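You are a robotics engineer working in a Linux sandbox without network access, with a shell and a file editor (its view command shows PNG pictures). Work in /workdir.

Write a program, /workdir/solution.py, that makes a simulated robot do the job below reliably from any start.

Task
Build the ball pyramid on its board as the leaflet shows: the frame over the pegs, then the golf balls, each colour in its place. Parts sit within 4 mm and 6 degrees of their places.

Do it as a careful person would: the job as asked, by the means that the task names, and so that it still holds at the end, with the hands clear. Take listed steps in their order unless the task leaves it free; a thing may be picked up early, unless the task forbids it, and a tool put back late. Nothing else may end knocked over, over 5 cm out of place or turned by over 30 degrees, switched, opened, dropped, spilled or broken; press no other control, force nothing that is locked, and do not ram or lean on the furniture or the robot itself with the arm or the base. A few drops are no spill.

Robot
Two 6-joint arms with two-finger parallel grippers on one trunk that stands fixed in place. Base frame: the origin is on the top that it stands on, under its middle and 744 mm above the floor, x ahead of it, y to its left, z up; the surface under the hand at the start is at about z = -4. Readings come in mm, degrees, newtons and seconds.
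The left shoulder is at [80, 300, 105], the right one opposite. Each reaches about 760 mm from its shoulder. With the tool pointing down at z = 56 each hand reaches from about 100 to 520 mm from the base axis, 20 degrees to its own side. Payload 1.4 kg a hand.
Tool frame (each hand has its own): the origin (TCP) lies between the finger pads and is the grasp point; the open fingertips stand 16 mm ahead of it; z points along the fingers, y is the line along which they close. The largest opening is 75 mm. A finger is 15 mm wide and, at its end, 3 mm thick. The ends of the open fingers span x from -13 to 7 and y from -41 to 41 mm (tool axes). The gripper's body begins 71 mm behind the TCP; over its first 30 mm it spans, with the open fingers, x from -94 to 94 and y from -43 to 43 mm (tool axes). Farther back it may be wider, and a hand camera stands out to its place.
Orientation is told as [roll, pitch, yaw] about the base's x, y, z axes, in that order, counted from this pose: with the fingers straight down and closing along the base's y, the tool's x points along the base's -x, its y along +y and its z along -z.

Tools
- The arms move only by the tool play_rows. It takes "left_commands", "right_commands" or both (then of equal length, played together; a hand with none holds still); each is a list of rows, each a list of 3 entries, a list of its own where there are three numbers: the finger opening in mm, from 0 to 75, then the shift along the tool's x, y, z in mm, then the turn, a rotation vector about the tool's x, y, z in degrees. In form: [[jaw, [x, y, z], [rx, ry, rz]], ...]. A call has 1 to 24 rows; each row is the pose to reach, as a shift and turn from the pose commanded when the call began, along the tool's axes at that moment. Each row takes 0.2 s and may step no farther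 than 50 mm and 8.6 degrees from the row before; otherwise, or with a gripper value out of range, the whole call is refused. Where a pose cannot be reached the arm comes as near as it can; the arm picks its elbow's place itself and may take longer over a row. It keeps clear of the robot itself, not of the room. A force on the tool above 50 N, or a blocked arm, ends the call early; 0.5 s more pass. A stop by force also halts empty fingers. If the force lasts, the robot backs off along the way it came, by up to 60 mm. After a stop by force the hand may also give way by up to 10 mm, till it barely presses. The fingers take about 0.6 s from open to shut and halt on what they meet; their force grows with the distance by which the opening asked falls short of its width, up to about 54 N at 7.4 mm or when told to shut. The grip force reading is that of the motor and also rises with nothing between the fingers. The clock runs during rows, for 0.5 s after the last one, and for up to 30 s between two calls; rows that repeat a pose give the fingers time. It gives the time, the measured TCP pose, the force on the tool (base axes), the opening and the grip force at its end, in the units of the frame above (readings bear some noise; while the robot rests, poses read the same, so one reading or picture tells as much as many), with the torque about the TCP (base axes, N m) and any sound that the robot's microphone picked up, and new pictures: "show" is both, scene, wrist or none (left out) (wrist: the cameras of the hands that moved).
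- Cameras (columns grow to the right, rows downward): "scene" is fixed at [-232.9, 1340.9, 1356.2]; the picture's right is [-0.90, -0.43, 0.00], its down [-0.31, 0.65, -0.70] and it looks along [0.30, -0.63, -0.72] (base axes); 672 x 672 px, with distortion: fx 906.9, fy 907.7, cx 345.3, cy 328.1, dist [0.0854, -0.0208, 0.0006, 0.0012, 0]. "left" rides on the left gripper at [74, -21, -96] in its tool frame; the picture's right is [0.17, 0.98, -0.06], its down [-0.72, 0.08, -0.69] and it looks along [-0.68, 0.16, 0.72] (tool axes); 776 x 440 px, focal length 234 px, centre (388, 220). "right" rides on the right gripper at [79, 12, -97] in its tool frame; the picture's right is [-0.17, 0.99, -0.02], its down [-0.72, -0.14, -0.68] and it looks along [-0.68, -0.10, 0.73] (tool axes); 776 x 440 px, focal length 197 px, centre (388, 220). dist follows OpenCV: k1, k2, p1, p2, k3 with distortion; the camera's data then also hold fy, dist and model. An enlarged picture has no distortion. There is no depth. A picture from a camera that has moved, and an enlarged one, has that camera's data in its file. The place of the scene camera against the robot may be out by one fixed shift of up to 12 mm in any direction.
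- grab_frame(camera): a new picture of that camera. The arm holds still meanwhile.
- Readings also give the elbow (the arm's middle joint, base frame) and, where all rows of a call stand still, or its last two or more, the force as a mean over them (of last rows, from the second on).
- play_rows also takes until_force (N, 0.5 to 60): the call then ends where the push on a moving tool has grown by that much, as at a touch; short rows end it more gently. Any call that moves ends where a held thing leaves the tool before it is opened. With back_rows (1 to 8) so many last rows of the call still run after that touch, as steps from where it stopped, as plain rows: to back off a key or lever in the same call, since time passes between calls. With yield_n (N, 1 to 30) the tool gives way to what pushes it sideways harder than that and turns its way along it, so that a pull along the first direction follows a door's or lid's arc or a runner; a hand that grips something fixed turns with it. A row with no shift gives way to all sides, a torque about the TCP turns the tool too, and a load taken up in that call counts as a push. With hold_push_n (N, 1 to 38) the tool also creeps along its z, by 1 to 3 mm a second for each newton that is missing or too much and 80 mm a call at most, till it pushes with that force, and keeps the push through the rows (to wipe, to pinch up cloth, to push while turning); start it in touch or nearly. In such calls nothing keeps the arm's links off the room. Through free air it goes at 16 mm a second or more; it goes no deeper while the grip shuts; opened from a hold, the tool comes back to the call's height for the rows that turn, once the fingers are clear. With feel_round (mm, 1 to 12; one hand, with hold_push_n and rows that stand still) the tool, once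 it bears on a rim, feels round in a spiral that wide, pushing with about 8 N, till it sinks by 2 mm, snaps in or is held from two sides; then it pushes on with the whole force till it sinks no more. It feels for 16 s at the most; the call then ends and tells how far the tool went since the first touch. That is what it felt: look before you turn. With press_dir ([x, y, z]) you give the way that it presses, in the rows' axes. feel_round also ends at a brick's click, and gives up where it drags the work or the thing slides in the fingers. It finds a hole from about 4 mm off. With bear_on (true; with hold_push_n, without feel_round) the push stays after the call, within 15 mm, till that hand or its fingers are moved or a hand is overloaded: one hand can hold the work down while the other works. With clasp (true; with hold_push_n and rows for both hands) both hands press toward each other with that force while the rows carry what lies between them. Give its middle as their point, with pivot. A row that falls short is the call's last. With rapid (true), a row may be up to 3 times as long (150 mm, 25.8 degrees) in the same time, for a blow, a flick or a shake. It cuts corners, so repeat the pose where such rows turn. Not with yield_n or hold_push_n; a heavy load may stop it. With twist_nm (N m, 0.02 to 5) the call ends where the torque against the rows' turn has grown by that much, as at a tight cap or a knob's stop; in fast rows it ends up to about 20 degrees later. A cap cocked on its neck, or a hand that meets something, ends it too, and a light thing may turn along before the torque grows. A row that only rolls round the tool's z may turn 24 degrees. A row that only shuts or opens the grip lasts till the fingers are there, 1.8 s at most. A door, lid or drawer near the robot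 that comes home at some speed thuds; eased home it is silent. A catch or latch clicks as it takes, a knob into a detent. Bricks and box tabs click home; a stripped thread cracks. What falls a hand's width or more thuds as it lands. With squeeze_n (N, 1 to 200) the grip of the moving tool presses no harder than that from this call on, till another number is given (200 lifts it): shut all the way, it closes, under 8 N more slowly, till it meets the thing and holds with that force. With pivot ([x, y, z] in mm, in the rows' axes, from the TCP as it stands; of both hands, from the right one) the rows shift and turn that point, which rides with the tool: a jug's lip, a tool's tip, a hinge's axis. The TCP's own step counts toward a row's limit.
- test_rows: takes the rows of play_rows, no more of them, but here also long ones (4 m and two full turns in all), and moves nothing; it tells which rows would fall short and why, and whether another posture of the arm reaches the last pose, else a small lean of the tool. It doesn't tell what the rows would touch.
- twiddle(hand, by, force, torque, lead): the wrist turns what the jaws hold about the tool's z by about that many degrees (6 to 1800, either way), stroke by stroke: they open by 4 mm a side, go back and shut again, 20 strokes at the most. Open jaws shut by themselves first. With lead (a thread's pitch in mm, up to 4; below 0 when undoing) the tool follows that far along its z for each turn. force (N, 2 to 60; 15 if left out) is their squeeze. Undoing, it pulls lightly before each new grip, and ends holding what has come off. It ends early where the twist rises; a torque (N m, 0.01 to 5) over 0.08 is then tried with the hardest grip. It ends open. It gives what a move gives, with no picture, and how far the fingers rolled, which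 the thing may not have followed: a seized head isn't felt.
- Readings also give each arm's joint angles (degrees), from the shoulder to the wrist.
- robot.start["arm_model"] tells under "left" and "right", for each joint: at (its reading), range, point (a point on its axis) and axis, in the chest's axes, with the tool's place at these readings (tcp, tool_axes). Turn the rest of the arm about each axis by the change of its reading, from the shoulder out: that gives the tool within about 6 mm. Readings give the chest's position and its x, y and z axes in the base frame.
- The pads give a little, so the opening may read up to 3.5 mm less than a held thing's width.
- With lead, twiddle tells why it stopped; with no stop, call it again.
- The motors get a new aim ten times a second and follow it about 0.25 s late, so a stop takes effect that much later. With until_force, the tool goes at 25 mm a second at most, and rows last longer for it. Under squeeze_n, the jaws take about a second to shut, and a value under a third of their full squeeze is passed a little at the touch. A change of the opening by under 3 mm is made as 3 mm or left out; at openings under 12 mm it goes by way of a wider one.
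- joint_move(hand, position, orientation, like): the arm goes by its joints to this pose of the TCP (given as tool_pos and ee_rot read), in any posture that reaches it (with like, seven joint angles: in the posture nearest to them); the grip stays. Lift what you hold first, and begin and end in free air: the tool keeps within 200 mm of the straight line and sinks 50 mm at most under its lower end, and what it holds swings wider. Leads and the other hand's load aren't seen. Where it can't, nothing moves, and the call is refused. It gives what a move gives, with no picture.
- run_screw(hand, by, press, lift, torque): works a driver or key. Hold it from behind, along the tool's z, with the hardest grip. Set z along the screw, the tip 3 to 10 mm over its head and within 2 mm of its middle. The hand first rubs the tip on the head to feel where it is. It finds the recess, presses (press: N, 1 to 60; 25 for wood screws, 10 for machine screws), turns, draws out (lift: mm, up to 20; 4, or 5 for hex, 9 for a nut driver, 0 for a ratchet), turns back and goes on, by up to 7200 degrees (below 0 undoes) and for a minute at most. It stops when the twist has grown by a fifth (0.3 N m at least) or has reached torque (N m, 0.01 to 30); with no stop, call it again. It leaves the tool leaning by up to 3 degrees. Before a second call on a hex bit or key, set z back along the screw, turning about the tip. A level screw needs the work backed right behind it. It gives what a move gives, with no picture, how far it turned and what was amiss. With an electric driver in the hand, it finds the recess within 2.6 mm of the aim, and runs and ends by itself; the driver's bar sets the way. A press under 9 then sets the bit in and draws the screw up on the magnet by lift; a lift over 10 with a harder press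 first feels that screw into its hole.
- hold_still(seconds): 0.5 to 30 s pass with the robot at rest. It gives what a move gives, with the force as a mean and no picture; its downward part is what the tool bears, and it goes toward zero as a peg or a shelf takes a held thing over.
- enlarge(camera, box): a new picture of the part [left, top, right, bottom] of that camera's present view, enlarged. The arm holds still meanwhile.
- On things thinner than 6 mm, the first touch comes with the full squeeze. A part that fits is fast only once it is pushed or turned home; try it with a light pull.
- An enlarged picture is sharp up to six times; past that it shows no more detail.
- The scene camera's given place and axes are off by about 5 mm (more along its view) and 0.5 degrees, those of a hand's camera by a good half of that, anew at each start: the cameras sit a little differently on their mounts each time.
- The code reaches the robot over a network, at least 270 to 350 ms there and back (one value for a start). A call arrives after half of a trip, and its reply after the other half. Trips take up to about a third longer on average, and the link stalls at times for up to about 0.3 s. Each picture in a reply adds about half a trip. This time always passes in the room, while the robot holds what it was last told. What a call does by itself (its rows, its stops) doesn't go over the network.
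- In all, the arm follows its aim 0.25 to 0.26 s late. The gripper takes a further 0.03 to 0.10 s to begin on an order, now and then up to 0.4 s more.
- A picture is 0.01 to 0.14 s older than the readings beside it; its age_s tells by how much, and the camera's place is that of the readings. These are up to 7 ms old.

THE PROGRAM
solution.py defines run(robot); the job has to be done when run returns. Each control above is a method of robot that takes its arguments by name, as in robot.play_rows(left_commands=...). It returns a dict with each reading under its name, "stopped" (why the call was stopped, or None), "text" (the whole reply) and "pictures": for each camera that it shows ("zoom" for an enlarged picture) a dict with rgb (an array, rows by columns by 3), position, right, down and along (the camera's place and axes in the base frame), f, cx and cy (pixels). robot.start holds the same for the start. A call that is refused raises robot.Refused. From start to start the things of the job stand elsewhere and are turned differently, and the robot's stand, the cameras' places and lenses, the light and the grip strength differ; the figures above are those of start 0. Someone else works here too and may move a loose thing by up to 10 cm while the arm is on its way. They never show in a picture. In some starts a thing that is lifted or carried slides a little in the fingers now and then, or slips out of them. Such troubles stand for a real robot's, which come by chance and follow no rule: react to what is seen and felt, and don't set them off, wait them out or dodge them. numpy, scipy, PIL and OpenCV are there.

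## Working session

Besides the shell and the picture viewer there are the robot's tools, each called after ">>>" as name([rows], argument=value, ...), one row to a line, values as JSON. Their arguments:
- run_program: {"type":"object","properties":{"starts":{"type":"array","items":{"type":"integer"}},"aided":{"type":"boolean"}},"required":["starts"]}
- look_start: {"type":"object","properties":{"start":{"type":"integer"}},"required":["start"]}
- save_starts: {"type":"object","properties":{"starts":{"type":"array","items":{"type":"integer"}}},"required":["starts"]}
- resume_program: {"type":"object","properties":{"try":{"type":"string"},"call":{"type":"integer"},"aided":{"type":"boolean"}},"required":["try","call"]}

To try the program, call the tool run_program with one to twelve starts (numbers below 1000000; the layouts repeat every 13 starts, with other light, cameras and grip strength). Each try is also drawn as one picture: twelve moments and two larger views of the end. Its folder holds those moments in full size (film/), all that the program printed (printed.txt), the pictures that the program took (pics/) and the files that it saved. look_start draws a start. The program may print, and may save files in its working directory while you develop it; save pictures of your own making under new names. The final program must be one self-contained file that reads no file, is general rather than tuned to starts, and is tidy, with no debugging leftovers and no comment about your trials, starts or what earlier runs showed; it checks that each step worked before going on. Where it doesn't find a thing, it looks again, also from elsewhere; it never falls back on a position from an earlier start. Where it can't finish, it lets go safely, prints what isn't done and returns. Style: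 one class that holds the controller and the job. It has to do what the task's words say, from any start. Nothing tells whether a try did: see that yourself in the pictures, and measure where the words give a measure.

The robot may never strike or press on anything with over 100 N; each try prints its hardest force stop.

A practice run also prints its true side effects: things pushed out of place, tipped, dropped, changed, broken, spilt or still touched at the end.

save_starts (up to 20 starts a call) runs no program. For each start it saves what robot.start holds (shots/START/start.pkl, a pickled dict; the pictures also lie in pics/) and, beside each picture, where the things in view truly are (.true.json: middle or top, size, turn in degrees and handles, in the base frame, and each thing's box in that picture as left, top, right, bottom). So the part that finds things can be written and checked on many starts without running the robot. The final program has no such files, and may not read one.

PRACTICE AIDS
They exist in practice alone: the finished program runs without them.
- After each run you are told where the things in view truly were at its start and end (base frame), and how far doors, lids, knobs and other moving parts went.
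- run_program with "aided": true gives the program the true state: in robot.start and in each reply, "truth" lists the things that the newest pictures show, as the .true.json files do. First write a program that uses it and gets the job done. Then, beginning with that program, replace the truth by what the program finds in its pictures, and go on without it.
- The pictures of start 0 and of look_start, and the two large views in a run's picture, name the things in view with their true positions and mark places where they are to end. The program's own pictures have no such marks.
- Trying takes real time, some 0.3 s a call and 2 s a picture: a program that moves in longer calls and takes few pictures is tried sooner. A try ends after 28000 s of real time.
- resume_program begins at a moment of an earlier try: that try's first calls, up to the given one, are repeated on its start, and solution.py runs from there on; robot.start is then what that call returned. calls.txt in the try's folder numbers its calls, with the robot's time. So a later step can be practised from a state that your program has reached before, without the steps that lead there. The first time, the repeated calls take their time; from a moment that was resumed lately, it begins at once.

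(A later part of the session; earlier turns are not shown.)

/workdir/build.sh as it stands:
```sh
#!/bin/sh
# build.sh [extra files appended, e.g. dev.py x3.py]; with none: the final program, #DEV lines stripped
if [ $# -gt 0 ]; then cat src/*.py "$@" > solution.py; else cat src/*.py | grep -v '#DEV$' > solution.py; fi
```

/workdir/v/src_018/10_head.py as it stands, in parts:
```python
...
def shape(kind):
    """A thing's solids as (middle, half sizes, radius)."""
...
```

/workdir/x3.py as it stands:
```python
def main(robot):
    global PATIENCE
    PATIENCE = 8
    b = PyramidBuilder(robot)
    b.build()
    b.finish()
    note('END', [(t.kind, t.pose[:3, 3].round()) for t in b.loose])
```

```bash
cd /workdir && cat src/60_job.py
```

```text
    # ------------------------------------------------------------ checking

    def locate_board(self, view):
        """Correct the board's pose from a view that shows a part of it, or where it has gone."""
        def refit(rough):
            level = untwist(twist(rough.pose) * [0, 0, 1, 1, 1, 0])
            level[2, 3] = self.table + self.scale * BOARD_HIGH
            spread = (0.05, 0.05, 2, 5, 5, 0.5)
            fit = self.fit(view, self.pyramid_at(level), self.loose, spread, 7, 3)
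            note('  board', twist(inv(self.board.pose) @ fit.pose), 'sup %.2f' % fit.support, fit.shown)  #DEV
            return fit if fit.support > 0.6 and fit.shown > 60 else None

        fit = refit(self.board)
        found = not fit and self.search_board(view)
        fit = refit(found) if found else fit
        self.board = fit or self.board
        return fit is not None

    def ball_sits(self, view, step):
        """Whether a step's ball is in its place, or None if the view can't tell."""
        ball = self.seated(step)
        fit = self.confirm(view, ball)
        if fit:
            return norm((fit.pose - ball.pose)[:3, 3] * [1, 1, 0.5]) < 6
        shades = self.shades(view, ball, step.kind, self.beside(ball))
        return False if len(shades) > 15 and shades.mean() < 0.2 else None

    def rail_sits(self, view, step):
        """Whether a step's rail is right down on its pegs, or None if the view can't tell.

        A rail that hangs on the pegs is listed as loose.
        """
        rail, fits = self.seated(step), []
        for first, second in corners((0, 8, 15), (0, 8, 15)):
            slope = np.degrees((first - second) / 2 / RAIL_HOLE[step.kind])
            guess = moved(rail, rail.pose @ shift(0, 0, (first + second) / 2) @ turn(0, slope, 0))
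            fits.append(self.fit(view, [guess], self.beside(rail),
                                 (0.05, 0.3, 0.1, 0.5, 0.2, 0.3), 2.5))
        if parallax(rail, view) < 0.45:
            return False if fits[0].shown > 90 and fits[0].overall < 0.4 else None
        fit = max(fits, key=lambda fit: fit.overall)
        note('  rail', step.kind, 'par %.2f' % parallax(rail, view), fits[0].shown, np.array([f.overall for f in fits]), truth_off(rail))  #DEV
        sits = fits[0].overall > max(0.65, fit.overall - 0.04)
        if not sits and fit.overall > 0.75:
            self.enter(fit)
        return sits

    def judge(self, view, steps):
        """Check these steps in a view.  What sits is no longer loose, and no rail is spare."""
        for step in steps:
            sits = (self.ball_sits if step.kind in BALL_COLOURS else self.rail_sits)(view, step)
            note('  JUDGED', step.kind, sits, truth_off(self.seated(step))) if sits is not None and sits != step.done else None  #DEV
            step.done = step.done if sits is None else sits
        kinds = BALL_COLOURS + tuple(step.kind for step in self.steps if not step.done)
        self.loose = [thing for thing in self.loose if thing.kind in kinds
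                      and all(overlap(thing, part) < 0.4 for part in self.pyramid())]

    def inspect(self):
        """Look the board over from two places.  False if it wasn't seen where it stood."""
        arm, seen = self.nearest_arm(self.board), False
        last = self.pyramid()[-1].kind
        if last in BALL_COLOURS:
            steps = [step for step in self.steps if step.kind in BALL_COLOURS]
            postures = self.viewpoints(arm, self.board.pose, 2)
        else:
            steps = [step for step in self.steps if step.kind in RAIL_HOLE][2 * (last == "light"):]
            lookouts = self.lookouts(arm, self.board.pose)
            postures = [max(lookouts, key=functools.partial(parallax, self.seated(step))).q
                        for step in steps[:2] if lookouts]
        for view in self.tour(arm, postures):
            if self.locate_board(view):
                seen = True
                self.judge(view, steps)
                self.observe(view)
        return seen

    def search(self):
        """Look the whole table over again."""
        note('SEARCH')  #DEV
        shots = self.survey()
        if any(map(self.locate_board, self.views(shots))):
            self.inspect()
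        for view in self.views(shots):
            self.observe(view)
        for view in self.views(shots):
            self.seek_strays(view)
        note(' found', ''.join(sorted(t.kind[0] for t in self.loose)))  #DEV

    def look_round(self, arm, kind):
        """Look from where a hand is, then from round that place while a part is missing."""
        def views():
            yield self.look(arm)
            place = shift(*self.tool(arm)[:2, 3], self.table)
            yield from self.tour(arm, self.viewpoints(arm, place, 3))

        for view in views():
            self.observe(view)
            self.seek_strays(view)
            note(' round', [(t.pose[:3, 3].round(), rolled(t), round(t.overall, 2), truth_off(t)) for t in self.loose if t.kind == kind and t.shot is view.shot], truth_tilt(kind), dict(self.missing()))  #DEV
            if kind not in self.missing():
                break

    # ------------------------------------------------------------ picking and placing

    def holds(self, arm):
        """Whether the fingers are still kept apart by the thing that they took."""
        if arm.held and not -6 < arm.width - extent(arm.held, 1) < 3:
            note('  LOST', arm.width, self.tool(arm)[:3, 3])  #DEV
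            arm.held = None
        return arm.held is not None

    def shun(self, way):
        """Note that a way has failed."""
        self.mishaps.append(way.tool)
        return False

    def withdraw(self, arm):
        return self.move(arm, self.approach(arm, self.tool(arm))[1:], pace=0.5)

    def pick(self, arm, thing, grip):
        """Look at a thing from close by, grip it and lift it."""
        way = None
        for looks in range(4):
            way = self.way(arm, thing, grip, way)
            if not way:
                return False
            if looks and abs(way.hover - arm.aim).max() < 9:
                break
            if looks == 3 or not self.travel(arm, way.hover, way.jaw):
                return self.shun(way)
            view = self.look(arm)
            was = thing.pose  #DEV
            self.observe(view)
            note('  hover', thing.kind, 'seen', thing.shot is view.shot, thing.pose[:3, 3], rolled(thing), 'moved', (thing.pose - was)[:3, 3], 'sup %.2f' % thing.support, thing.shown, 'truth', truth_off(thing))  #DEV
            if thing.shot is not view.shot:
                self.loose = without(self.loose, thing)
                return self.shun(way)
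        arm.jaw = way.jaw
        if self.glide(arm, shift(0, 0, RISE) @ way.tool, 3) < 12:
            fit = self.fit(self.look(arm), [thing], without(self.scene(), thing),
                           (0.05, 0.05, 0.3, 2, 2, 1), 8, 4)
            note('  rise', (fit.pose - thing.pose)[:3, 3], 'sup %.2f %.2f' % (fit.support, fit.overall), fit.shown)  #DEV
            tool = fit.pose @ inv(thing.pose) @ way.tool
            if fit.overall > 0.6 and self.glide(arm, tool, 3) < 6:
                self.set_jaw(arm, 0)
                arm.held = moved(thing, grip)
                note('  width', arm.width, round(extent(arm.held, 1), 1), (self.tool(arm) - tool)[:3, 3])  #DEV
                if self.holds(arm):
                    self.loose = without(self.loose, thing)
                else:
                    self.set_jaw(arm, way.jaw)
        self.withdraw(arm)
        return self.holds(arm) or self.shun(way)

    def measure_load(self, arm, view):
        """Correct the pose of the held thing, which may have slid or swung in the fingers.

        False if it is gone, or is a rail that can't be made out.
        """
        def best(changes, spread, reaches):
            pads = self.tool(arm) @ shift(0, 0, FINGERTIP / 2)
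            guesses = [moved(load, pads @ turn(0, swing, 0) @ inv(pads) @ load.pose
                             @ shift(slide, 0, 0)) for swing, slide in changes]
            return max((self.fit(view, [guess], [], spread, reach, 3)
                        for guess in guesses for reach in reaches), key=lambda fit: fit.support)

        view.load = []
        if not self.holds(arm):
            return False
        load, ball = self.carried(arm)[0], arm.held.kind in BALL_COLOURS
        spread = (0.1, 0.1, 0.1, 3, 1, 3) if ball else (0.1, 1, 0.5, 8, 1, 0.7)
        fit, least = best([(0, 0)], spread, (5, 10, 20)), 0.55
        plain = fit.support  #DEV
        if not ball and fit.support < 0.75:
            swung = best(corners(range(-45, 46, 5), range(-20, 21, 10)), spread, (10,))
            if swung.support > fit.support + 0.12:
                fit, least = swung, 0.72
        note('  load', twist(inv(arm.held.pose) @ inv(self.tool(arm)) @ fit.pose), '%.2f %.2f' % (plain, fit.support), fit.shown, truth_off(fit))  #DEV
        if fit.support > least:
            arm.held.pose = inv(self.tool(arm)) @ fit.pose
        view.load = self.carried(arm)
        return ball or fit.support > least

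    def take_aim(self, arm):
        """Measure the held part and the board in one picture."""
        view = self.look(arm)
        return self.measure_load(arm, view) and self.locate_board(view)

    def seat_rail(self, arm, seat):
        """Lower a rail over its pegs and let it go.  False if it missed them.

        The laps clear each other where the rails lie outwards, so a finger strokes it that way.
        """
        def press(offsets):
            tools = [seat @ shift(along, outwards * out, -2) @ to_tool for along, out in offsets]
            self.move(arm, [self.posture(arm, tool) for tool in tools], pace=0.08)

        to_tool = inv(arm.held.pose)
        outwards = np.sign(seat[:3, 1] @ (seat - self.board.pose)[:3, 3])
        self.glide(arm, seat @ shift(0, 0, 5) @ to_tool, 3)
        note('  engaged', round((self.carried(arm)[0].pose - seat)[2, 3], 1))  #DEV
        if not self.holds(arm) or (self.carried(arm)[0].pose - seat)[2, 3] > 9.7 * self.scale:
            return False
        press([(0, 3.5)])
        note('  seat', twist(inv(seat) @ self.carried(arm)[0].pose), 'F', LOG.last[arm.hand + '_force'])  #DEV
        self.release(arm, self.scale * RAIL_WIDE + 6)
        press([(0, 6), (5, 6), (-5, 6), (0, 0)])
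        return True

    def release(self, arm, jaw):
        self.set_jaw(arm, jaw)
        arm.held = None

    def seat_ball(self, arm, seat, jaw):
        """Lower a ball into its place and let it go.  False if it didn't get there."""
        there = self.glide(arm, seat @ inv(arm.held.pose), 2.5) < 9 and self.holds(arm)
        if there:
            self.release(arm, jaw)
        return there

    def set_down(self, arm, step, way):
        """Line the held part up over its place, lower it and let it go.  False if that failed."""
        on_board = inv(self.board.pose) @ way.tool @ arm.held.pose
        above = shift(0, 0, RISE - (RAIL_HIGH / 2 if step.kind == "light" else 0))
        for allowed in (2, 2, 2.5, 3, 3, 4):
            tool = above @ self.board.pose @ on_board @ inv(arm.held.pose)
            if self.glide(arm, tool, 1.3) > 15 or not self.take_aim(arm):
                break
            seat = self.board.pose @ on_board
            off = misplacement(self.carried(arm)[0], seat)
            note('  off', *off)  #DEV
            if max(*norm(off[:, :2], axis=1), np.ptp(off[:, 2]) / 3) < allowed:
                if (self.seat_ball(arm, seat, way.jaw) if step.kind in BALL_COLOURS
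                        else self.seat_rail(arm, shift(0, 0, -way.drop) @ seat)):
                    return True
                if not self.holds(arm):
                    break
        return False

    def place(self, arm, step):
        """Set the held part into its place on the board, and see whether it sits."""
        way = None
        for looks in range(4):
            way = self.way(arm, self.seated(step), arm.held.pose, way)
            if not way:
                return False
            if looks and abs(way.hover - arm.aim).max() < 9:
                break
            if looks == 3 or not (self.travel(arm, way.hover) and self.take_aim(arm)):
                return self.shun(way)
        note('  way %.1f' % way.cost, way.hover, 'drop %.0f' % (way.tool @ arm.held.pose - self.seated(step).pose)[2, 3])  #DEV
        step.done = self.set_down(arm, step, way)
        self.withdraw(arm)
        view = self.look(arm)
        if step.done and self.locate_board(view):
            self.judge(view, [step])
            self.observe(view)
        note('  placed', step.done, 'truth', truth_off(self.seated(step)))  #DEV
        return step.done or self.shun(way)

    def lay_down(self, arm, spot):
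        """Lay the held thing on the table if the spot is in reach and proves to be free."""
        way = self.holds(arm) and self.way(arm, spot, arm.held.pose)
        if not way or not self.travel(arm, way.hover):
            return
        view = self.look(arm)
        if self.measure_load(arm, view):
            way = self.way(arm, spot, arm.held.pose, way) or way
        self.observe(view)
        note('  lay', spot.pose[:3, 3], round(gap(spot, self.scene())), way.hover, way.drop)  #DEV
        if gap(spot, self.scene()) < 15 or not (self.holds(arm) and self.travel(arm, way.hover)):
            return
        if all(self.glide(arm, shift(0, 0, up) @ way.tool, 3) < np.inf
               for up in (RISE, -way.drop - 2)):
            self.release(arm, way.jaw)
            self.glide(arm, self.tool(arm) @ shift(0, 0, -15), np.inf)
        self.withdraw(arm)

    def let_go(self, arm):
        """Lay down what a hand holds, somewhere ahead of it."""
        if self.holds(arm):
            ahead = self.tool(arm, MID_REACH + SWING * arm.q)[:2, 3]
            for spot in self.free_spots(moved(arm.held, TOOL_DOWN @ arm.held.pose), ahead, 20):
                self.lay_down(arm, spot)

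    # ------------------------------------------------------------ the job

    def open_steps(self):
        """The steps that come next: those of one kind, but the middle ball on its own."""
        undone = [step for step in self.steps if not step.done]
        if undone and not undone[0].seat[:2, 3].any():
            return undone[:1]
        return [step for step in undone if step.kind == undone[0].kind]

    def next_move(self):
        """A plan to seat a part; else to turn one over, bring it within reach or clear its way."""
        def precedence(part):
            remoteness = norm((part.pose - self.board.pose)[:2, 3])
            on_top = part.kind in RAIL_HOLE and self.raised(part)
            return on_top * part.pose[2, 3], remoteness < 120, remoteness

        def aside(thing):
            spots = self.free_spots(thing, HANDOVER, 10 if rolled(thing) else 5)
            return self.plan(thing, spots, np.inf)

        seats = [self.seated(step) for step in self.open_steps()]
        parts = sorted((thing for thing in self.loose if thing.kind == seats[0].kind),
                       key=precedence, reverse=True)
        blockers = [thing for thing in self.loose if gap(thing, seats + parts) < 8]
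        awkward = [part for part in parts if self.stretch(self.nearest_arm(self.board), part) > 520]
        for limit, movable in ((EASY, awkward), (np.inf, blockers + parts)):
            for part in parts:
                free = [seat for seat in seats if gap(seat, without(self.loose, part)) > -2]
                plan = aside(part) if rolled(part) else self.plan(part, free, limit)
                if plan:
                    return plan
            for plan in filter(None, map(aside, movable)):
                return plan
        return None

    def advance(self):
        """Make one move and check it.  False if the table has to be searched."""
        plan = self.next_move()
        note('STEP', plan and (plan.thing.kind, plan.arm.hand, plan.thing.pose[:3, 3], rolled(plan.thing), plan.goal.pose[:3, 3], round(float(plan.cost), 1)))  #DEV
        if not plan:
            return False
        arm, kind = plan.arm, plan.thing.kind
        step = self.pick(arm, plan.thing, plan.grip) and getattr(plan.goal, "step", None)
        note(' PICK FAILED') if step is False else None  #DEV
        if step and self.place(arm, step):
            stage_done = all(other.done for other in self.steps if other.kind == kind)
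            return self.inspect() if stage_done and kind in ("dark", "light", "pink") else True
        note(' PLACE FAILED') if step else None  #DEV
        if not step:
            self.lay_down(arm, plan.goal)
        self.let_go(arm)
        self.look_round(arm, kind)
        return not step or self.inspect()

    def build(self):
        """Work until the pyramid stands, or until it no longer grows."""
        if not any(self.learn_scene() for _ in SURVEY_OFFSETS):
            return
        most, setbacks = 0, 0
        while setbacks < PATIENCE and self.open_steps():
            if not self.advance():
                self.search()
            if any(map(self.holds, self.arms.values())):
                break
            count = sum(step.done for step in self.steps)
            most, setbacks = (count, 0) if count > most else (most, setbacks + 1)

    def finish(self):
        """Put down what is held, draw the hands back and say what is left to do."""
        for arm in self.arms.values():
            self.let_go(arm)
            self.park(arm)
        left = [step.kind + (" rail" if step.kind in RAIL_HOLE else " ball")
                for step in self.steps if not step.done]
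        print("Not in place: " + ", ".join(left) if left else "The pyramid is built.")


def run(robot):
    builder = PyramidBuilder(robot)
    try:
        builder.build()
    finally:
        builder.finish()
```

```bash
cd /workdir && ./build.sh && python3 lint.py; wc -l solution.py; grep -n "DEV\|note(\|truth\|LOG" solution.py; cp solution.py v/final_019.py; free -m; nproc
```

```text
UNUSED var tool self
UNUSED var posture self
UNUSED var in_sight self
UNUSED var bearing self
UNUSED var stretch self
UNUSED var holds self
UNDEFINED set() 1649 lines
1648 solution.py
               total        used        free      shared  buff/cache   available
Mem:            3987         335        3711          13         128        3651
Swap:              0           0           0
2
```

>>> run_program(starts=[104,105,106,107,108,109,115])

```text
start 104: the program ran to its end; ended at 995 s after 391 calls; force stops 0; side effects: none; picture: runs/019_start104/film.png
truly, at the start (base frame, mm): pyramid board middle [297.0, 189.0, 16.0], turned 169.0 degrees; dark rail middle [469.0, 142.0, 4.0], turned -84.0 degrees; light rail middle [345.0, 0.0, 4.0], turned 1.0 degrees; dark rail middle [311.0, -52.0, 4.0], turned 170.0 degrees; light rail middle [292.0, 371.0, 4.0], turned 160.0 degrees; orange golf ball middle [566.0, 547.0, 17.0], turned -34.0 degrees; white golf ball middle [179.0, -296.0, 17.0], turned -164.0 degrees; orange golf ball middle [494.0, 323.0, 17.0], turned 51.0 degrees; white golf ball middle [250.0, -288.0, 17.0], turned -90.0 degrees; white golf ball middle [368.0, 518.0, 22.0], turned 167.0 degrees; white golf ball middle [260.0, -199.0, 22.0], turned -177.0 degrees; orange golf ball middle [227.0, 660.0, 17.0], turned 69.0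 degrees; white golf ball middle [268.0, -124.0, 22.0], turned -33.0 degrees; orange golf ball middle [520.0, -112.0, 17.0], turned 112.0 degrees; yellow golf ball middle [500.0, 639.0, 17.0], turned -20.0 degrees; yellow golf ball middle [133.0, -62.0, 17.0], turned 30.0 degrees
truly, at the end (base frame, mm): pyramid board middle [297.0, 189.0, 16.0], turned 169.0 degrees; dark rail middle [383.0, 161.0, 25.0], turned -101.0 degrees; light rail middle [310.0, 260.0, 26.0], turned -11.0 degrees; dark rail middle [206.0, 195.0, 25.0], turned 79.0 degrees; light rail middle [278.0, 96.0, 26.0], turned 169.0 degrees; orange golf ball middle [348.0, 214.0, 33.0], turned -30.0 degrees; orange golf ball middle [258.0, 232.0, 33.0], turned 87.0 degrees; white golf ball middle [286.0, 133.0, 33.0], turned -20.0 degrees; white golf ball middle [340.0, 169.0, 33.0], turned 114.0 degrees; white golf ball middle [249.0, 187.0, 33.0], turned -139.0 degrees; orange golf ball middle [331.0, 124.0, 33.0], turned -54.0 degrees; white golf ball middle [303.0, 223.0, 33.0], turned 0.0 degrees; orange golf ball middle [241.0, 142.0, 33.0], turned 172.0 degrees; yellow golf ball middle [321.0, 196.0, 60.0], turned -31.0 degrees; yellow golf ball middle [313.0, 151.0, 60.0], turned 49.0 degrees; yellow golf ball middle [276.0, 205.0, 60.0], turned 92.0 degrees
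The pyramid is built.

start 105: the program ran to its end; ended at 1014 s after 388 calls; force stops 0; side effects: none; picture: runs/019_start105/film.png
truly, at the start (base frame, mm): pyramid board middle [345.0, -126.0, 16.0], turned -85.0 degrees; dark rail middle [109.0, -126.0, 4.0], turned -88.0 degrees; light rail middle [452.0, -319.0, 4.0], turned 173.0 degrees; dark rail middle [286.0, 88.0, 4.0], turned 6.0 degrees; light rail middle [285.0, 37.0, 4.0], turned 179.0 degrees; orange golf ball middle [264.0, 328.0, 17.0], turned -173.0 degrees; white golf ball middle [113.0, -443.0, 17.0], turned -76.0 degrees; orange golf ball middle [378.0, 177.0, 22.0], turned -173.0 degrees; white golf ball middle [269.0, -610.0, 17.0], turned -178.0 degrees; white golf ball middle [103.0, 15.0, 17.0], turned -145.0 degrees; white golf ball middle [633.0, -381.0, 17.0], turned -92.0 degrees; orange golf ball middle [398.0, 390.0, 17.0], turned -25.0 degrees; white golf ball middle [487.0, -559.0, 17.0], turned 0.0 degrees; orange golf ball middle [514.0, -232.0, 17.0], turned 90.0 degrees; yellow golf ball middle [71.0, 161.0, 17.0], turned 84.0 degrees; yellow golf ball middle [322.0, -280.0, 17.0], turned -84.0 degrees
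truly, at the end (base frame, mm): pyramid board middle [345.0, -126.0, 16.0], turned -85.0 degrees; dark rail middle [348.0, -37.0, 25.0], turned 5.0 degrees; light rail middle [274.0, -132.0, 26.0], turned -85.0 degrees; dark rail middle [362.0, -213.0, 25.0], turned 5.0 degrees; light rail middle [437.0, -118.0, 26.0], turned 95.0 degrees; orange golf ball middle [307.0, -84.0, 33.0], turned 120.0 degrees; white golf ball middle [311.0, -129.0, 33.0], turned 44.0 degrees; orange golf ball middle [404.0, -166.0, 33.0], turned 88.0 degrees; white golf ball middle [355.0, -125.0, 33.0], turned -90.0 degrees; white golf ball middle [352.0, -80.0, 33.0], turned -17.0 degrees; orange golf ball middle [397.0, -76.0, 33.0], turned 3.0 degrees; white golf ball middle [400.0, -121.0, 33.0], turned 97.0 degrees; orange golf ball middle [314.0, -174.0, 33.0], turned 47.0 degrees; yellow golf ball middle [380.0, -146.0, 60.0], turned 0.0 degrees; yellow golf ball middle [331.0, -105.0, 60.0], turned -45.0 degrees; yellow golf ball middle [376.0, -101.0, 60.0], turned -20.0 degrees
The pyramid is built.

start 106: the program ran to its end; ended at 1026 s after 379 calls; force stops 0; side effects: none; picture: runs/019_start106/film.png
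truly, at the start (base frame, mm): pyramid board middle [298.0, 186.0, 12.0], turned -94.0 degrees; dark rail middle [348.0, 336.0, 0.0], turned -9.0 degrees; light rail middle [192.0, 49.0, 0.0], turned -3.0 degrees; dark rail middle [284.0, 441.0, 0.0], turned -4.0 degrees; light rail middle [301.0, -13.0, 0.0], turned -4.0 degrees; orange golf ball middle [473.0, 338.0, 13.0], turned 32.0 degrees; white golf ball middle [134.0, -38.0, 13.0], turned -19.0 degrees; orange golf ball middle [179.0, 376.0, 13.0], turned 8.0 degrees; white golf ball middle [26.0, 153.0, 13.0], turned -29.0 degrees; white golf ball middle [555.0, 582.0, 13.0], turned -3.0 degrees; white golf ball middle [246.0, -262.0, 13.0], turned 145.0 degrees; orange golf ball middle [332.0, 696.0, 13.0], turned 152.0 degrees; white golf ball middle [325.0, -143.0, 18.0], turned -80.0 degrees; orange golf ball middle [420.0, -265.0, 13.0], turned 3.0 degrees; yellow golf ball middle [151.0, 491.0, 13.0], turned 139.0 degrees; yellow golf ball middle [518.0, -105.0, 13.0], turned 57.0 degrees
truly, at the end (base frame, mm): pyramid board middle [298.0, 186.0, 12.0], turned -94.0 degrees; dark rail middle [302.0, 99.0, 21.0], turned -4.0 degrees; light rail middle [229.0, 191.0, 21.0], turned -94.0 degrees; dark rail middle [314.0, 272.0, 21.0], turned -4.0 degrees; light rail middle [388.0, 180.0, 21.0], turned -94.0 degrees; orange golf ball middle [267.0, 232.0, 28.0], turned 59.0 degrees; white golf ball middle [352.0, 182.0, 28.0], turned 45.0 degrees; orange golf ball middle [355.0, 226.0, 28.0], turned -25.0 degrees; white golf ball middle [311.0, 229.0, 28.0], turned -55.0 degrees; white golf ball middle [308.0, 185.0, 28.0], turned -62.0 degrees; white golf ball middle [305.0, 142.0, 28.0],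 turned -136.0 degrees; orange golf ball middle [349.0, 139.0, 28.0], turned 153.0 degrees; white golf ball middle [264.0, 188.0, 28.0], turned -42.0 degrees; orange golf ball middle [261.0, 145.0, 28.0], turned -52.0 degrees; yellow golf ball middle [331.0, 206.0, 54.0], turned 46.0 degrees; yellow golf ball middle [285.0, 165.0, 54.0], turned 151.0 degrees
The pyramid is built.

start 107: the program ran to its end; ended at 1021 s after 384 calls; force stops 0; side effects: none; picture: runs/019_start107/film.png
truly, at the start (base frame, mm): pyramid board middle [280.0, 253.0, 13.0], turned -97.0 degrees; dark rail middle [342.0, 13.0, 1.0], turned -19.0 degrees; light rail middle [232.0, 106.0, 1.0], turned -9.0 degrees; dark rail middle [426.0, 447.0, 1.0], turned -12.0 degrees; light rail middle [390.0, 398.0, 1.0], turned -23.0 degrees; orange golf ball middle [276.0, 726.0, 14.0], turned -1.0 degrees; white golf ball middle [519.0, -100.0, 14.0], turned 137.0 degrees; orange golf ball middle [355.0, 695.0, 14.0], turned -81.0 degrees; white golf ball middle [367.0, -254.0, 14.0], turned 127.0 degrees; white golf ball middle [653.0, 490.0, 14.0], turned -67.0 degrees; white golf ball middle [433.0, 147.0, 14.0], turned 5.0 degrees; orange golf ball middle [555.0, 651.0, 14.0], turned 0.0 degrees; white golf ball middle [465.0, 46.0, 14.0], turned 3.0 degrees; orange golf ball middle [60.0, 79.0, 14.0], turned -107.0 degrees; yellow golf ball middle [520.0, 376.0, 14.0], turned 153.0 degrees; yellow golf ball middle [283.0, -269.0, 14.0], turned 16.0 degrees
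truly, at the end (base frame, mm): pyramid board middle [280.0, 253.0, 13.0], turned -97.0 degrees; dark rail middle [301.0, 337.0, 22.0], turned -7.0 degrees; light rail middle [211.0, 261.0, 22.0], turned -97.0 degrees; dark rail middle [280.0, 165.0, 22.0], turned -7.0 degrees; light rail middle [370.0, 242.0, 22.0], turned -97.0 degrees; orange golf ball middle [329.0, 202.0, 29.0], turned -115.0 degrees; white golf ball middle [247.0, 257.0, 29.0], turned -173.0 degrees; orange golf ball middle [252.0, 300.0, 29.0], turned -97.0 degrees; white golf ball middle [291.0, 251.0, 29.0], turned 180.0 degrees; white golf ball middle [334.0, 246.0, 29.0], turned -98.0 degrees; white golf ball middle [296.0, 295.0, 29.0], turned 94.0 degrees; orange golf ball middle [340.0, 290.0, 29.0], turned -6.0 degrees; white golf ball middle [285.0, 207.0, 29.0], turned -65.0 degrees; orange golf ball middle [242.0, 213.0, 29.0], turned -57.0 degrees; yellow golf ball middle [310.0, 227.0, 55.0], turned 81.0 degrees; yellow golf ball middle [315.0, 271.0, 55.0], turned 79.0 degrees
The pyramid is built.

start 108: the program ran to its end; ended at 981 s after 380 calls; force stops 0; side effects: none; picture: runs/019_start108/film.png
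truly, at the start (base frame, mm): pyramid board middle [294.0, -269.0, 18.0], turned -90.0 degrees; dark rail middle [300.0, -109.0, 5.0], turned -9.0 degrees; light rail middle [408.0, -55.0, 5.0], turned -174.0 degrees; dark rail middle [337.0, -428.0, 5.0], turned 10.0 degrees; light rail middle [356.0, -498.0, 5.0], turned -6.0 degrees; orange golf ball middle [71.0, -142.0, 19.0], turned -130.0 degrees; white golf ball middle [500.0, -498.0, 19.0], turned 127.0 degrees; orange golf ball middle [486.0, -153.0, 19.0], turned -110.0 degrees; white golf ball middle [542.0, -684.0, 19.0], turned -79.0 degrees; white golf ball middle [145.0, 104.0, 19.0], turned -41.0 degrees; white golf ball middle [131.0, -633.0, 19.0], turned -46.0 degrees; orange golf ball middle [559.0, 82.0, 19.0], turned 14.0 degrees; white golf ball middle [477.0, -362.0, 19.0], turned 101.0 degrees; orange golf ball middle [600.0, -579.0, 19.0], turned 131.0 degrees; yellow golf ball middle [213.0, 187.0, 19.0], turned 173.0 degrees; yellow golf ball middle [54.0, -578.0, 19.0], turned 24.0 degrees
truly, at the end (base frame, mm): pyramid board middle [294.0, -269.0, 18.0], turned -90.0 degrees; dark rail middle [306.0, -172.0, 28.0], turned 0.0 degrees; light rail middle [395.0, -269.0, 28.0], turned 90.0 degrees; dark rail middle [305.0, -367.0, 28.0], turned 0.0 degrees; light rail middle [216.0, -268.0, 28.0], turned -90.0 degrees; orange golf ball middle [256.0, -220.0, 36.0], turned -149.0 degrees; white golf ball middle [306.0, -220.0, 36.0], turned -146.0 degrees; orange golf ball middle [256.0, -319.0, 36.0], turned -171.0 degrees; white golf ball middle [306.0, -269.0, 36.0], turned -41.0 degrees; white golf ball middle [256.0, -269.0, 36.0], turned -106.0 degrees; white golf ball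 middle [355.0, -269.0, 36.0], turned 45.0 degrees; orange golf ball middle [355.0, -319.0, 36.0], turned -65.0 degrees; white golf ball middle [305.0, -319.0, 36.0], turned 43.0 degrees; orange golf ball middle [355.0, -220.0, 36.0], turned 169.0 degrees; yellow golf ball middle [330.0, -245.0, 66.0], turned -173.0 degrees; yellow golf ball middle [281.0, -244.0, 66.0], turned 158.0 degrees
The pyramid is built.

start 109: the program ran to its end; ended at 1033 s after 385 calls; force stops 0; side effects: none; picture: runs/019_start109/film.png
truly, at the start (base frame, mm): pyramid board middle [257.0, 302.0, 17.0], turned -101.0 degrees; dark rail middle [306.0, 450.0, 4.0], turned -14.0 degrees; light rail middle [300.0, 106.0, 4.0], turned -25.0 degrees; dark rail middle [330.0, 495.0, 4.0], turned -11.0 degrees; light rail middle [253.0, 47.0, 4.0], turned -5.0 degrees; orange golf ball middle [453.0, 712.0, 18.0], turned -127.0 degrees; white golf ball middle [508.0, -65.0, 18.0], turned 8.0 degrees; orange golf ball middle [322.0, 735.0, 18.0], turned 9.0 degrees; white golf ball middle [395.0, -173.0, 18.0], turned 6.0 degrees; white golf ball middle [90.0, 499.0, 18.0], turned 51.0 degrees; white golf ball middle [245.0, -177.0, 18.0], turned -177.0 degrees; orange golf ball middle [529.0, 517.0, 18.0], turned 104.0 degrees; white golf ball middle [95.0, 16.0, 18.0], turned -169.0 degrees; orange golf ball middle [454.0, 283.0, 18.0], turned -34.0 degrees; yellow golf ball middle [242.0, 587.0, 23.0], turned -133.0 degrees; yellow golf ball middle [50.0, -95.0, 18.0], turned 41.0 degrees
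truly, at the end (base frame, mm): pyramid board middle [257.0, 302.0, 17.0], turned -101.0 degrees; dark rail middle [286.0, 392.0, 27.0], turned -11.0 degrees; light rail middle [184.0, 318.0, 27.0], turned 79.0 degrees; dark rail middle [249.0, 209.0, 27.0], turned -11.0 degrees; light rail middle [352.0, 284.0, 27.0], turned -101.0 degrees; orange golf ball middle [324.0, 337.0, 34.0], turned -137.0 degrees; white golf ball middle [259.0, 254.0, 34.0], turned 87.0 degrees; orange golf ball middle [305.0, 245.0, 34.0], turned -50.0 degrees; white golf ball middle [268.0, 300.0, 34.0], turned 65.0 degrees; white golf ball middle [222.0, 310.0, 34.0], turned -68.0 degrees; white golf ball middle [314.0, 291.0, 34.0], turned -109.0 degrees; orange golf ball middle [212.0, 263.0, 34.0], turned -58.0 degrees; white golf ball middle [277.0, 347.0, 34.0], turned -80.0 degrees; orange golf ball middle [231.0, 356.0, 34.0], turned 88.0 degrees; yellow golf ball middle [296.0, 319.0, 63.0], turned -157.0 degrees; yellow golf ball middle [287.0, 272.0, 63.0], turned 149.0 degrees
The pyramid is built.

start 115: the program ran to its end; ended at 1005 s after 373 calls; force stops 0; side effects: none; picture: runs/019_start115/film.png
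truly, at the start (base frame, mm): pyramid board middle [342.0, -273.0, 16.0], turned -90.0 degrees; dark rail middle [327.0, -95.0, 4.0], turned 12.0 degrees; light rail middle [367.0, -419.0, 4.0], turned 9.0 degrees; dark rail middle [323.0, -21.0, 4.0], turned 7.0 degrees; light rail middle [361.0, -463.0, 4.0], turned 7.0 degrees; orange golf ball middle [254.0, 252.0, 16.0], turned 49.0 degrees; white golf ball middle [512.0, -241.0, 16.0], turned 115.0 degrees; orange golf ball middle [266.0, 186.0, 16.0], turned -90.0 degrees; white golf ball middle [162.0, -453.0, 16.0], turned 94.0 degrees; white golf ball middle [178.0, -89.0, 16.0], turned -169.0 degrees; white golf ball middle [98.0, -447.0, 16.0], turned 66.0 degrees; orange golf ball middle [501.0, -16.0, 16.0], turned -173.0 degrees; white golf ball middle [331.0, -613.0, 21.0], turned -96.0 degrees; orange golf ball middle [528.0, -349.0, 16.0], turned 149.0 degrees; yellow golf ball middle [609.0, 56.0, 16.0], turned 12.0 degrees; yellow golf ball middle [654.0, -633.0, 16.0], turned -119.0 degrees
truly, at the end (base frame, mm): pyramid board middle [342.0, -273.0, 16.0], turned -90.0 degrees; dark rail middle [352.0, -189.0, 24.0], turned 0.0 degrees; light rail middle [274.0, -274.0, 24.0], turned 90.0 degrees; dark rail middle [353.0, -358.0, 24.0], turned 0.0 degrees; light rail middle [430.0, -273.0, 24.0], turned 90.0 degrees; orange golf ball middle [394.0, -230.0, 31.0], turned 12.0 degrees; white golf ball middle [352.0, -316.0, 31.0], turned 35.0 degrees; orange golf ball middle [395.0, -316.0, 31.0], turned 166.0 degrees; white golf ball middle [309.0, -274.0, 31.0], turned -172.0 degrees; white golf ball middle [352.0, -230.0, 31.0], turned -158.0 degrees; white golf ball middle [395.0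, -273.0, 31.0], turned -176.0 degrees; orange golf ball middle [309.0, -316.0, 31.0], turned 118.0 degrees; white golf ball middle [352.0, -273.0, 31.0], turned -43.0 degrees; orange golf ball middle [309.0, -231.0, 31.0], turned -160.0 degrees; yellow golf ball middle [330.0, -252.0, 57.0], turned -69.0 degrees; yellow golf ball middle [331.0, -295.0, 57.0], turned -82.0 degrees
The pyramid is built.
```

```bash
cd /workdir; ls runs/019_start104 runs/019_start104/film; python3 -c "
from PIL import Image
print(Image.open('runs/019_start104/film.png').size)
import glob
for f in sorted(glob.glob('runs/019_start104/film/*')): 
    try: print(f, Image.open(f).size)
    except Exception as e: print(f)
"
```

```text
runs/019_start104:
calls.txt
film
film.png
pics
printed.txt
solution.py

runs/019_start104/film:
00_0s.png
01_26s.png
02_55s.png
03_116s.png
04_191s.png
05_237s.png
06_300s.png
07_376s.png
08_466s.png
09_650s.png
10_801s.png
11_995s.png
(1280, 1000)
runs/019_start104/film/00_0s.png (640, 400)
runs/019_start104/film/01_26s.png (640, 400)
runs/019_start104/film/02_55s.png (640, 400)
runs/019_start104/film/03_116s.png (640, 400)
runs/019_start104/film/04_191s.png (640, 400)
runs/019_start104/film/05_237s.png (640, 400)
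runs/019_start104/film/06_300s.png (640, 400)
runs/019_start104/film/07_376s.png (640, 400)
runs/019_start104/film/08_466s.png (640, 400)
runs/019_start104/film/09_650s.png (640, 400)
runs/019_start104/film/10_801s.png (640, 400)
runs/019_start104/film/11_995s.png (640, 400)
```

View /workdir/runs/019_start115/film.png

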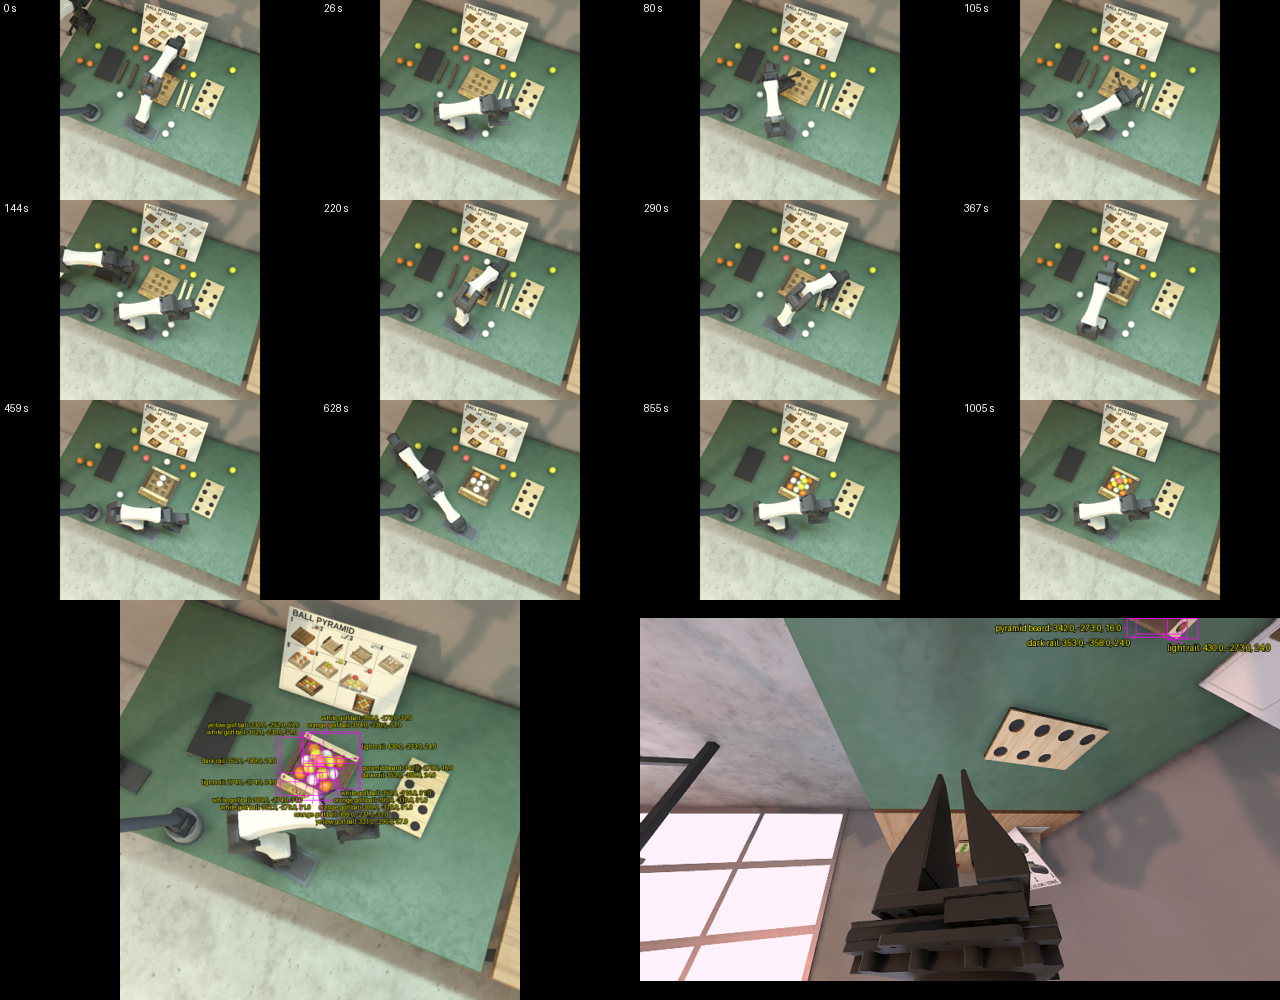

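```bash
cd /workdir && ls runs/019_start104/pics | tail -6; tail -8 runs/019_start104/calls.txt | cut -c1-200; cat > t_end.py <<'EOF'
import sys, glob, cv2, numpy as np
tiles=[]
for d in sorted(glob.glob(sys.argv[1])):
    fs=sorted(f for f in glob.glob(d+'/pics/*') if f.endswith(('.png','.jpg')))[-2:]
    row=[]
    for f in fs:
        im=cv2.imread(f)
        hsv=cv2.cvtColor(im,cv2.COLOR_BGR2HSV)
        m=((hsv[...,0]>160)|(hsv[...,0]<3))&(hsv[...,1]>90)&(hsv[...,2]>150)
        m=cv2.morphologyEx(m.astype(np.uint8),cv2.MORPH_OPEN,np.ones((7,7),np.uint8))
        n,l,st,c=cv2.connectedComponentsWithStats(m)
        x,y=(c[1+st[1:,4].argmax()] if n>1 else (388,220))
        x=int(np.clip(x,130,im.shape[1]-130));y=int(np.clip(y,130,im.shape[0]-130))
        t=cv2.resize(im[y-130:y+130,x-130:x+130],(340,340),interpolation=cv2.INTER_CUBIC)
        cv2.putText(t,d.split('start')[1],(4,20),0,0.7,(255,255,0),2)
        row.append(t)
    tiles+=row
while len(tiles)%4: tiles.append(np.zeros_like(tiles[0]))
cv2.imwrite('v/end.png',np.vstack([np.hstack(tiles[i:i+4]) for i in range(0,len(tiles),4)]))
EOF
python3 t_end.py 'runs/019_*'
```

```text
431_left.json
431_left.png
433_left.json
433_left.png
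436_left.json
436_left.png
384 964.6 s play_rows
385 972.3 s play_rows
386 973.4 s play_rows
387 979.2 s play_rows
388 983.9 s play_rows
389 984.9 s play_rows
390 990.8 s play_rows
391 995.2 s play_rows
```

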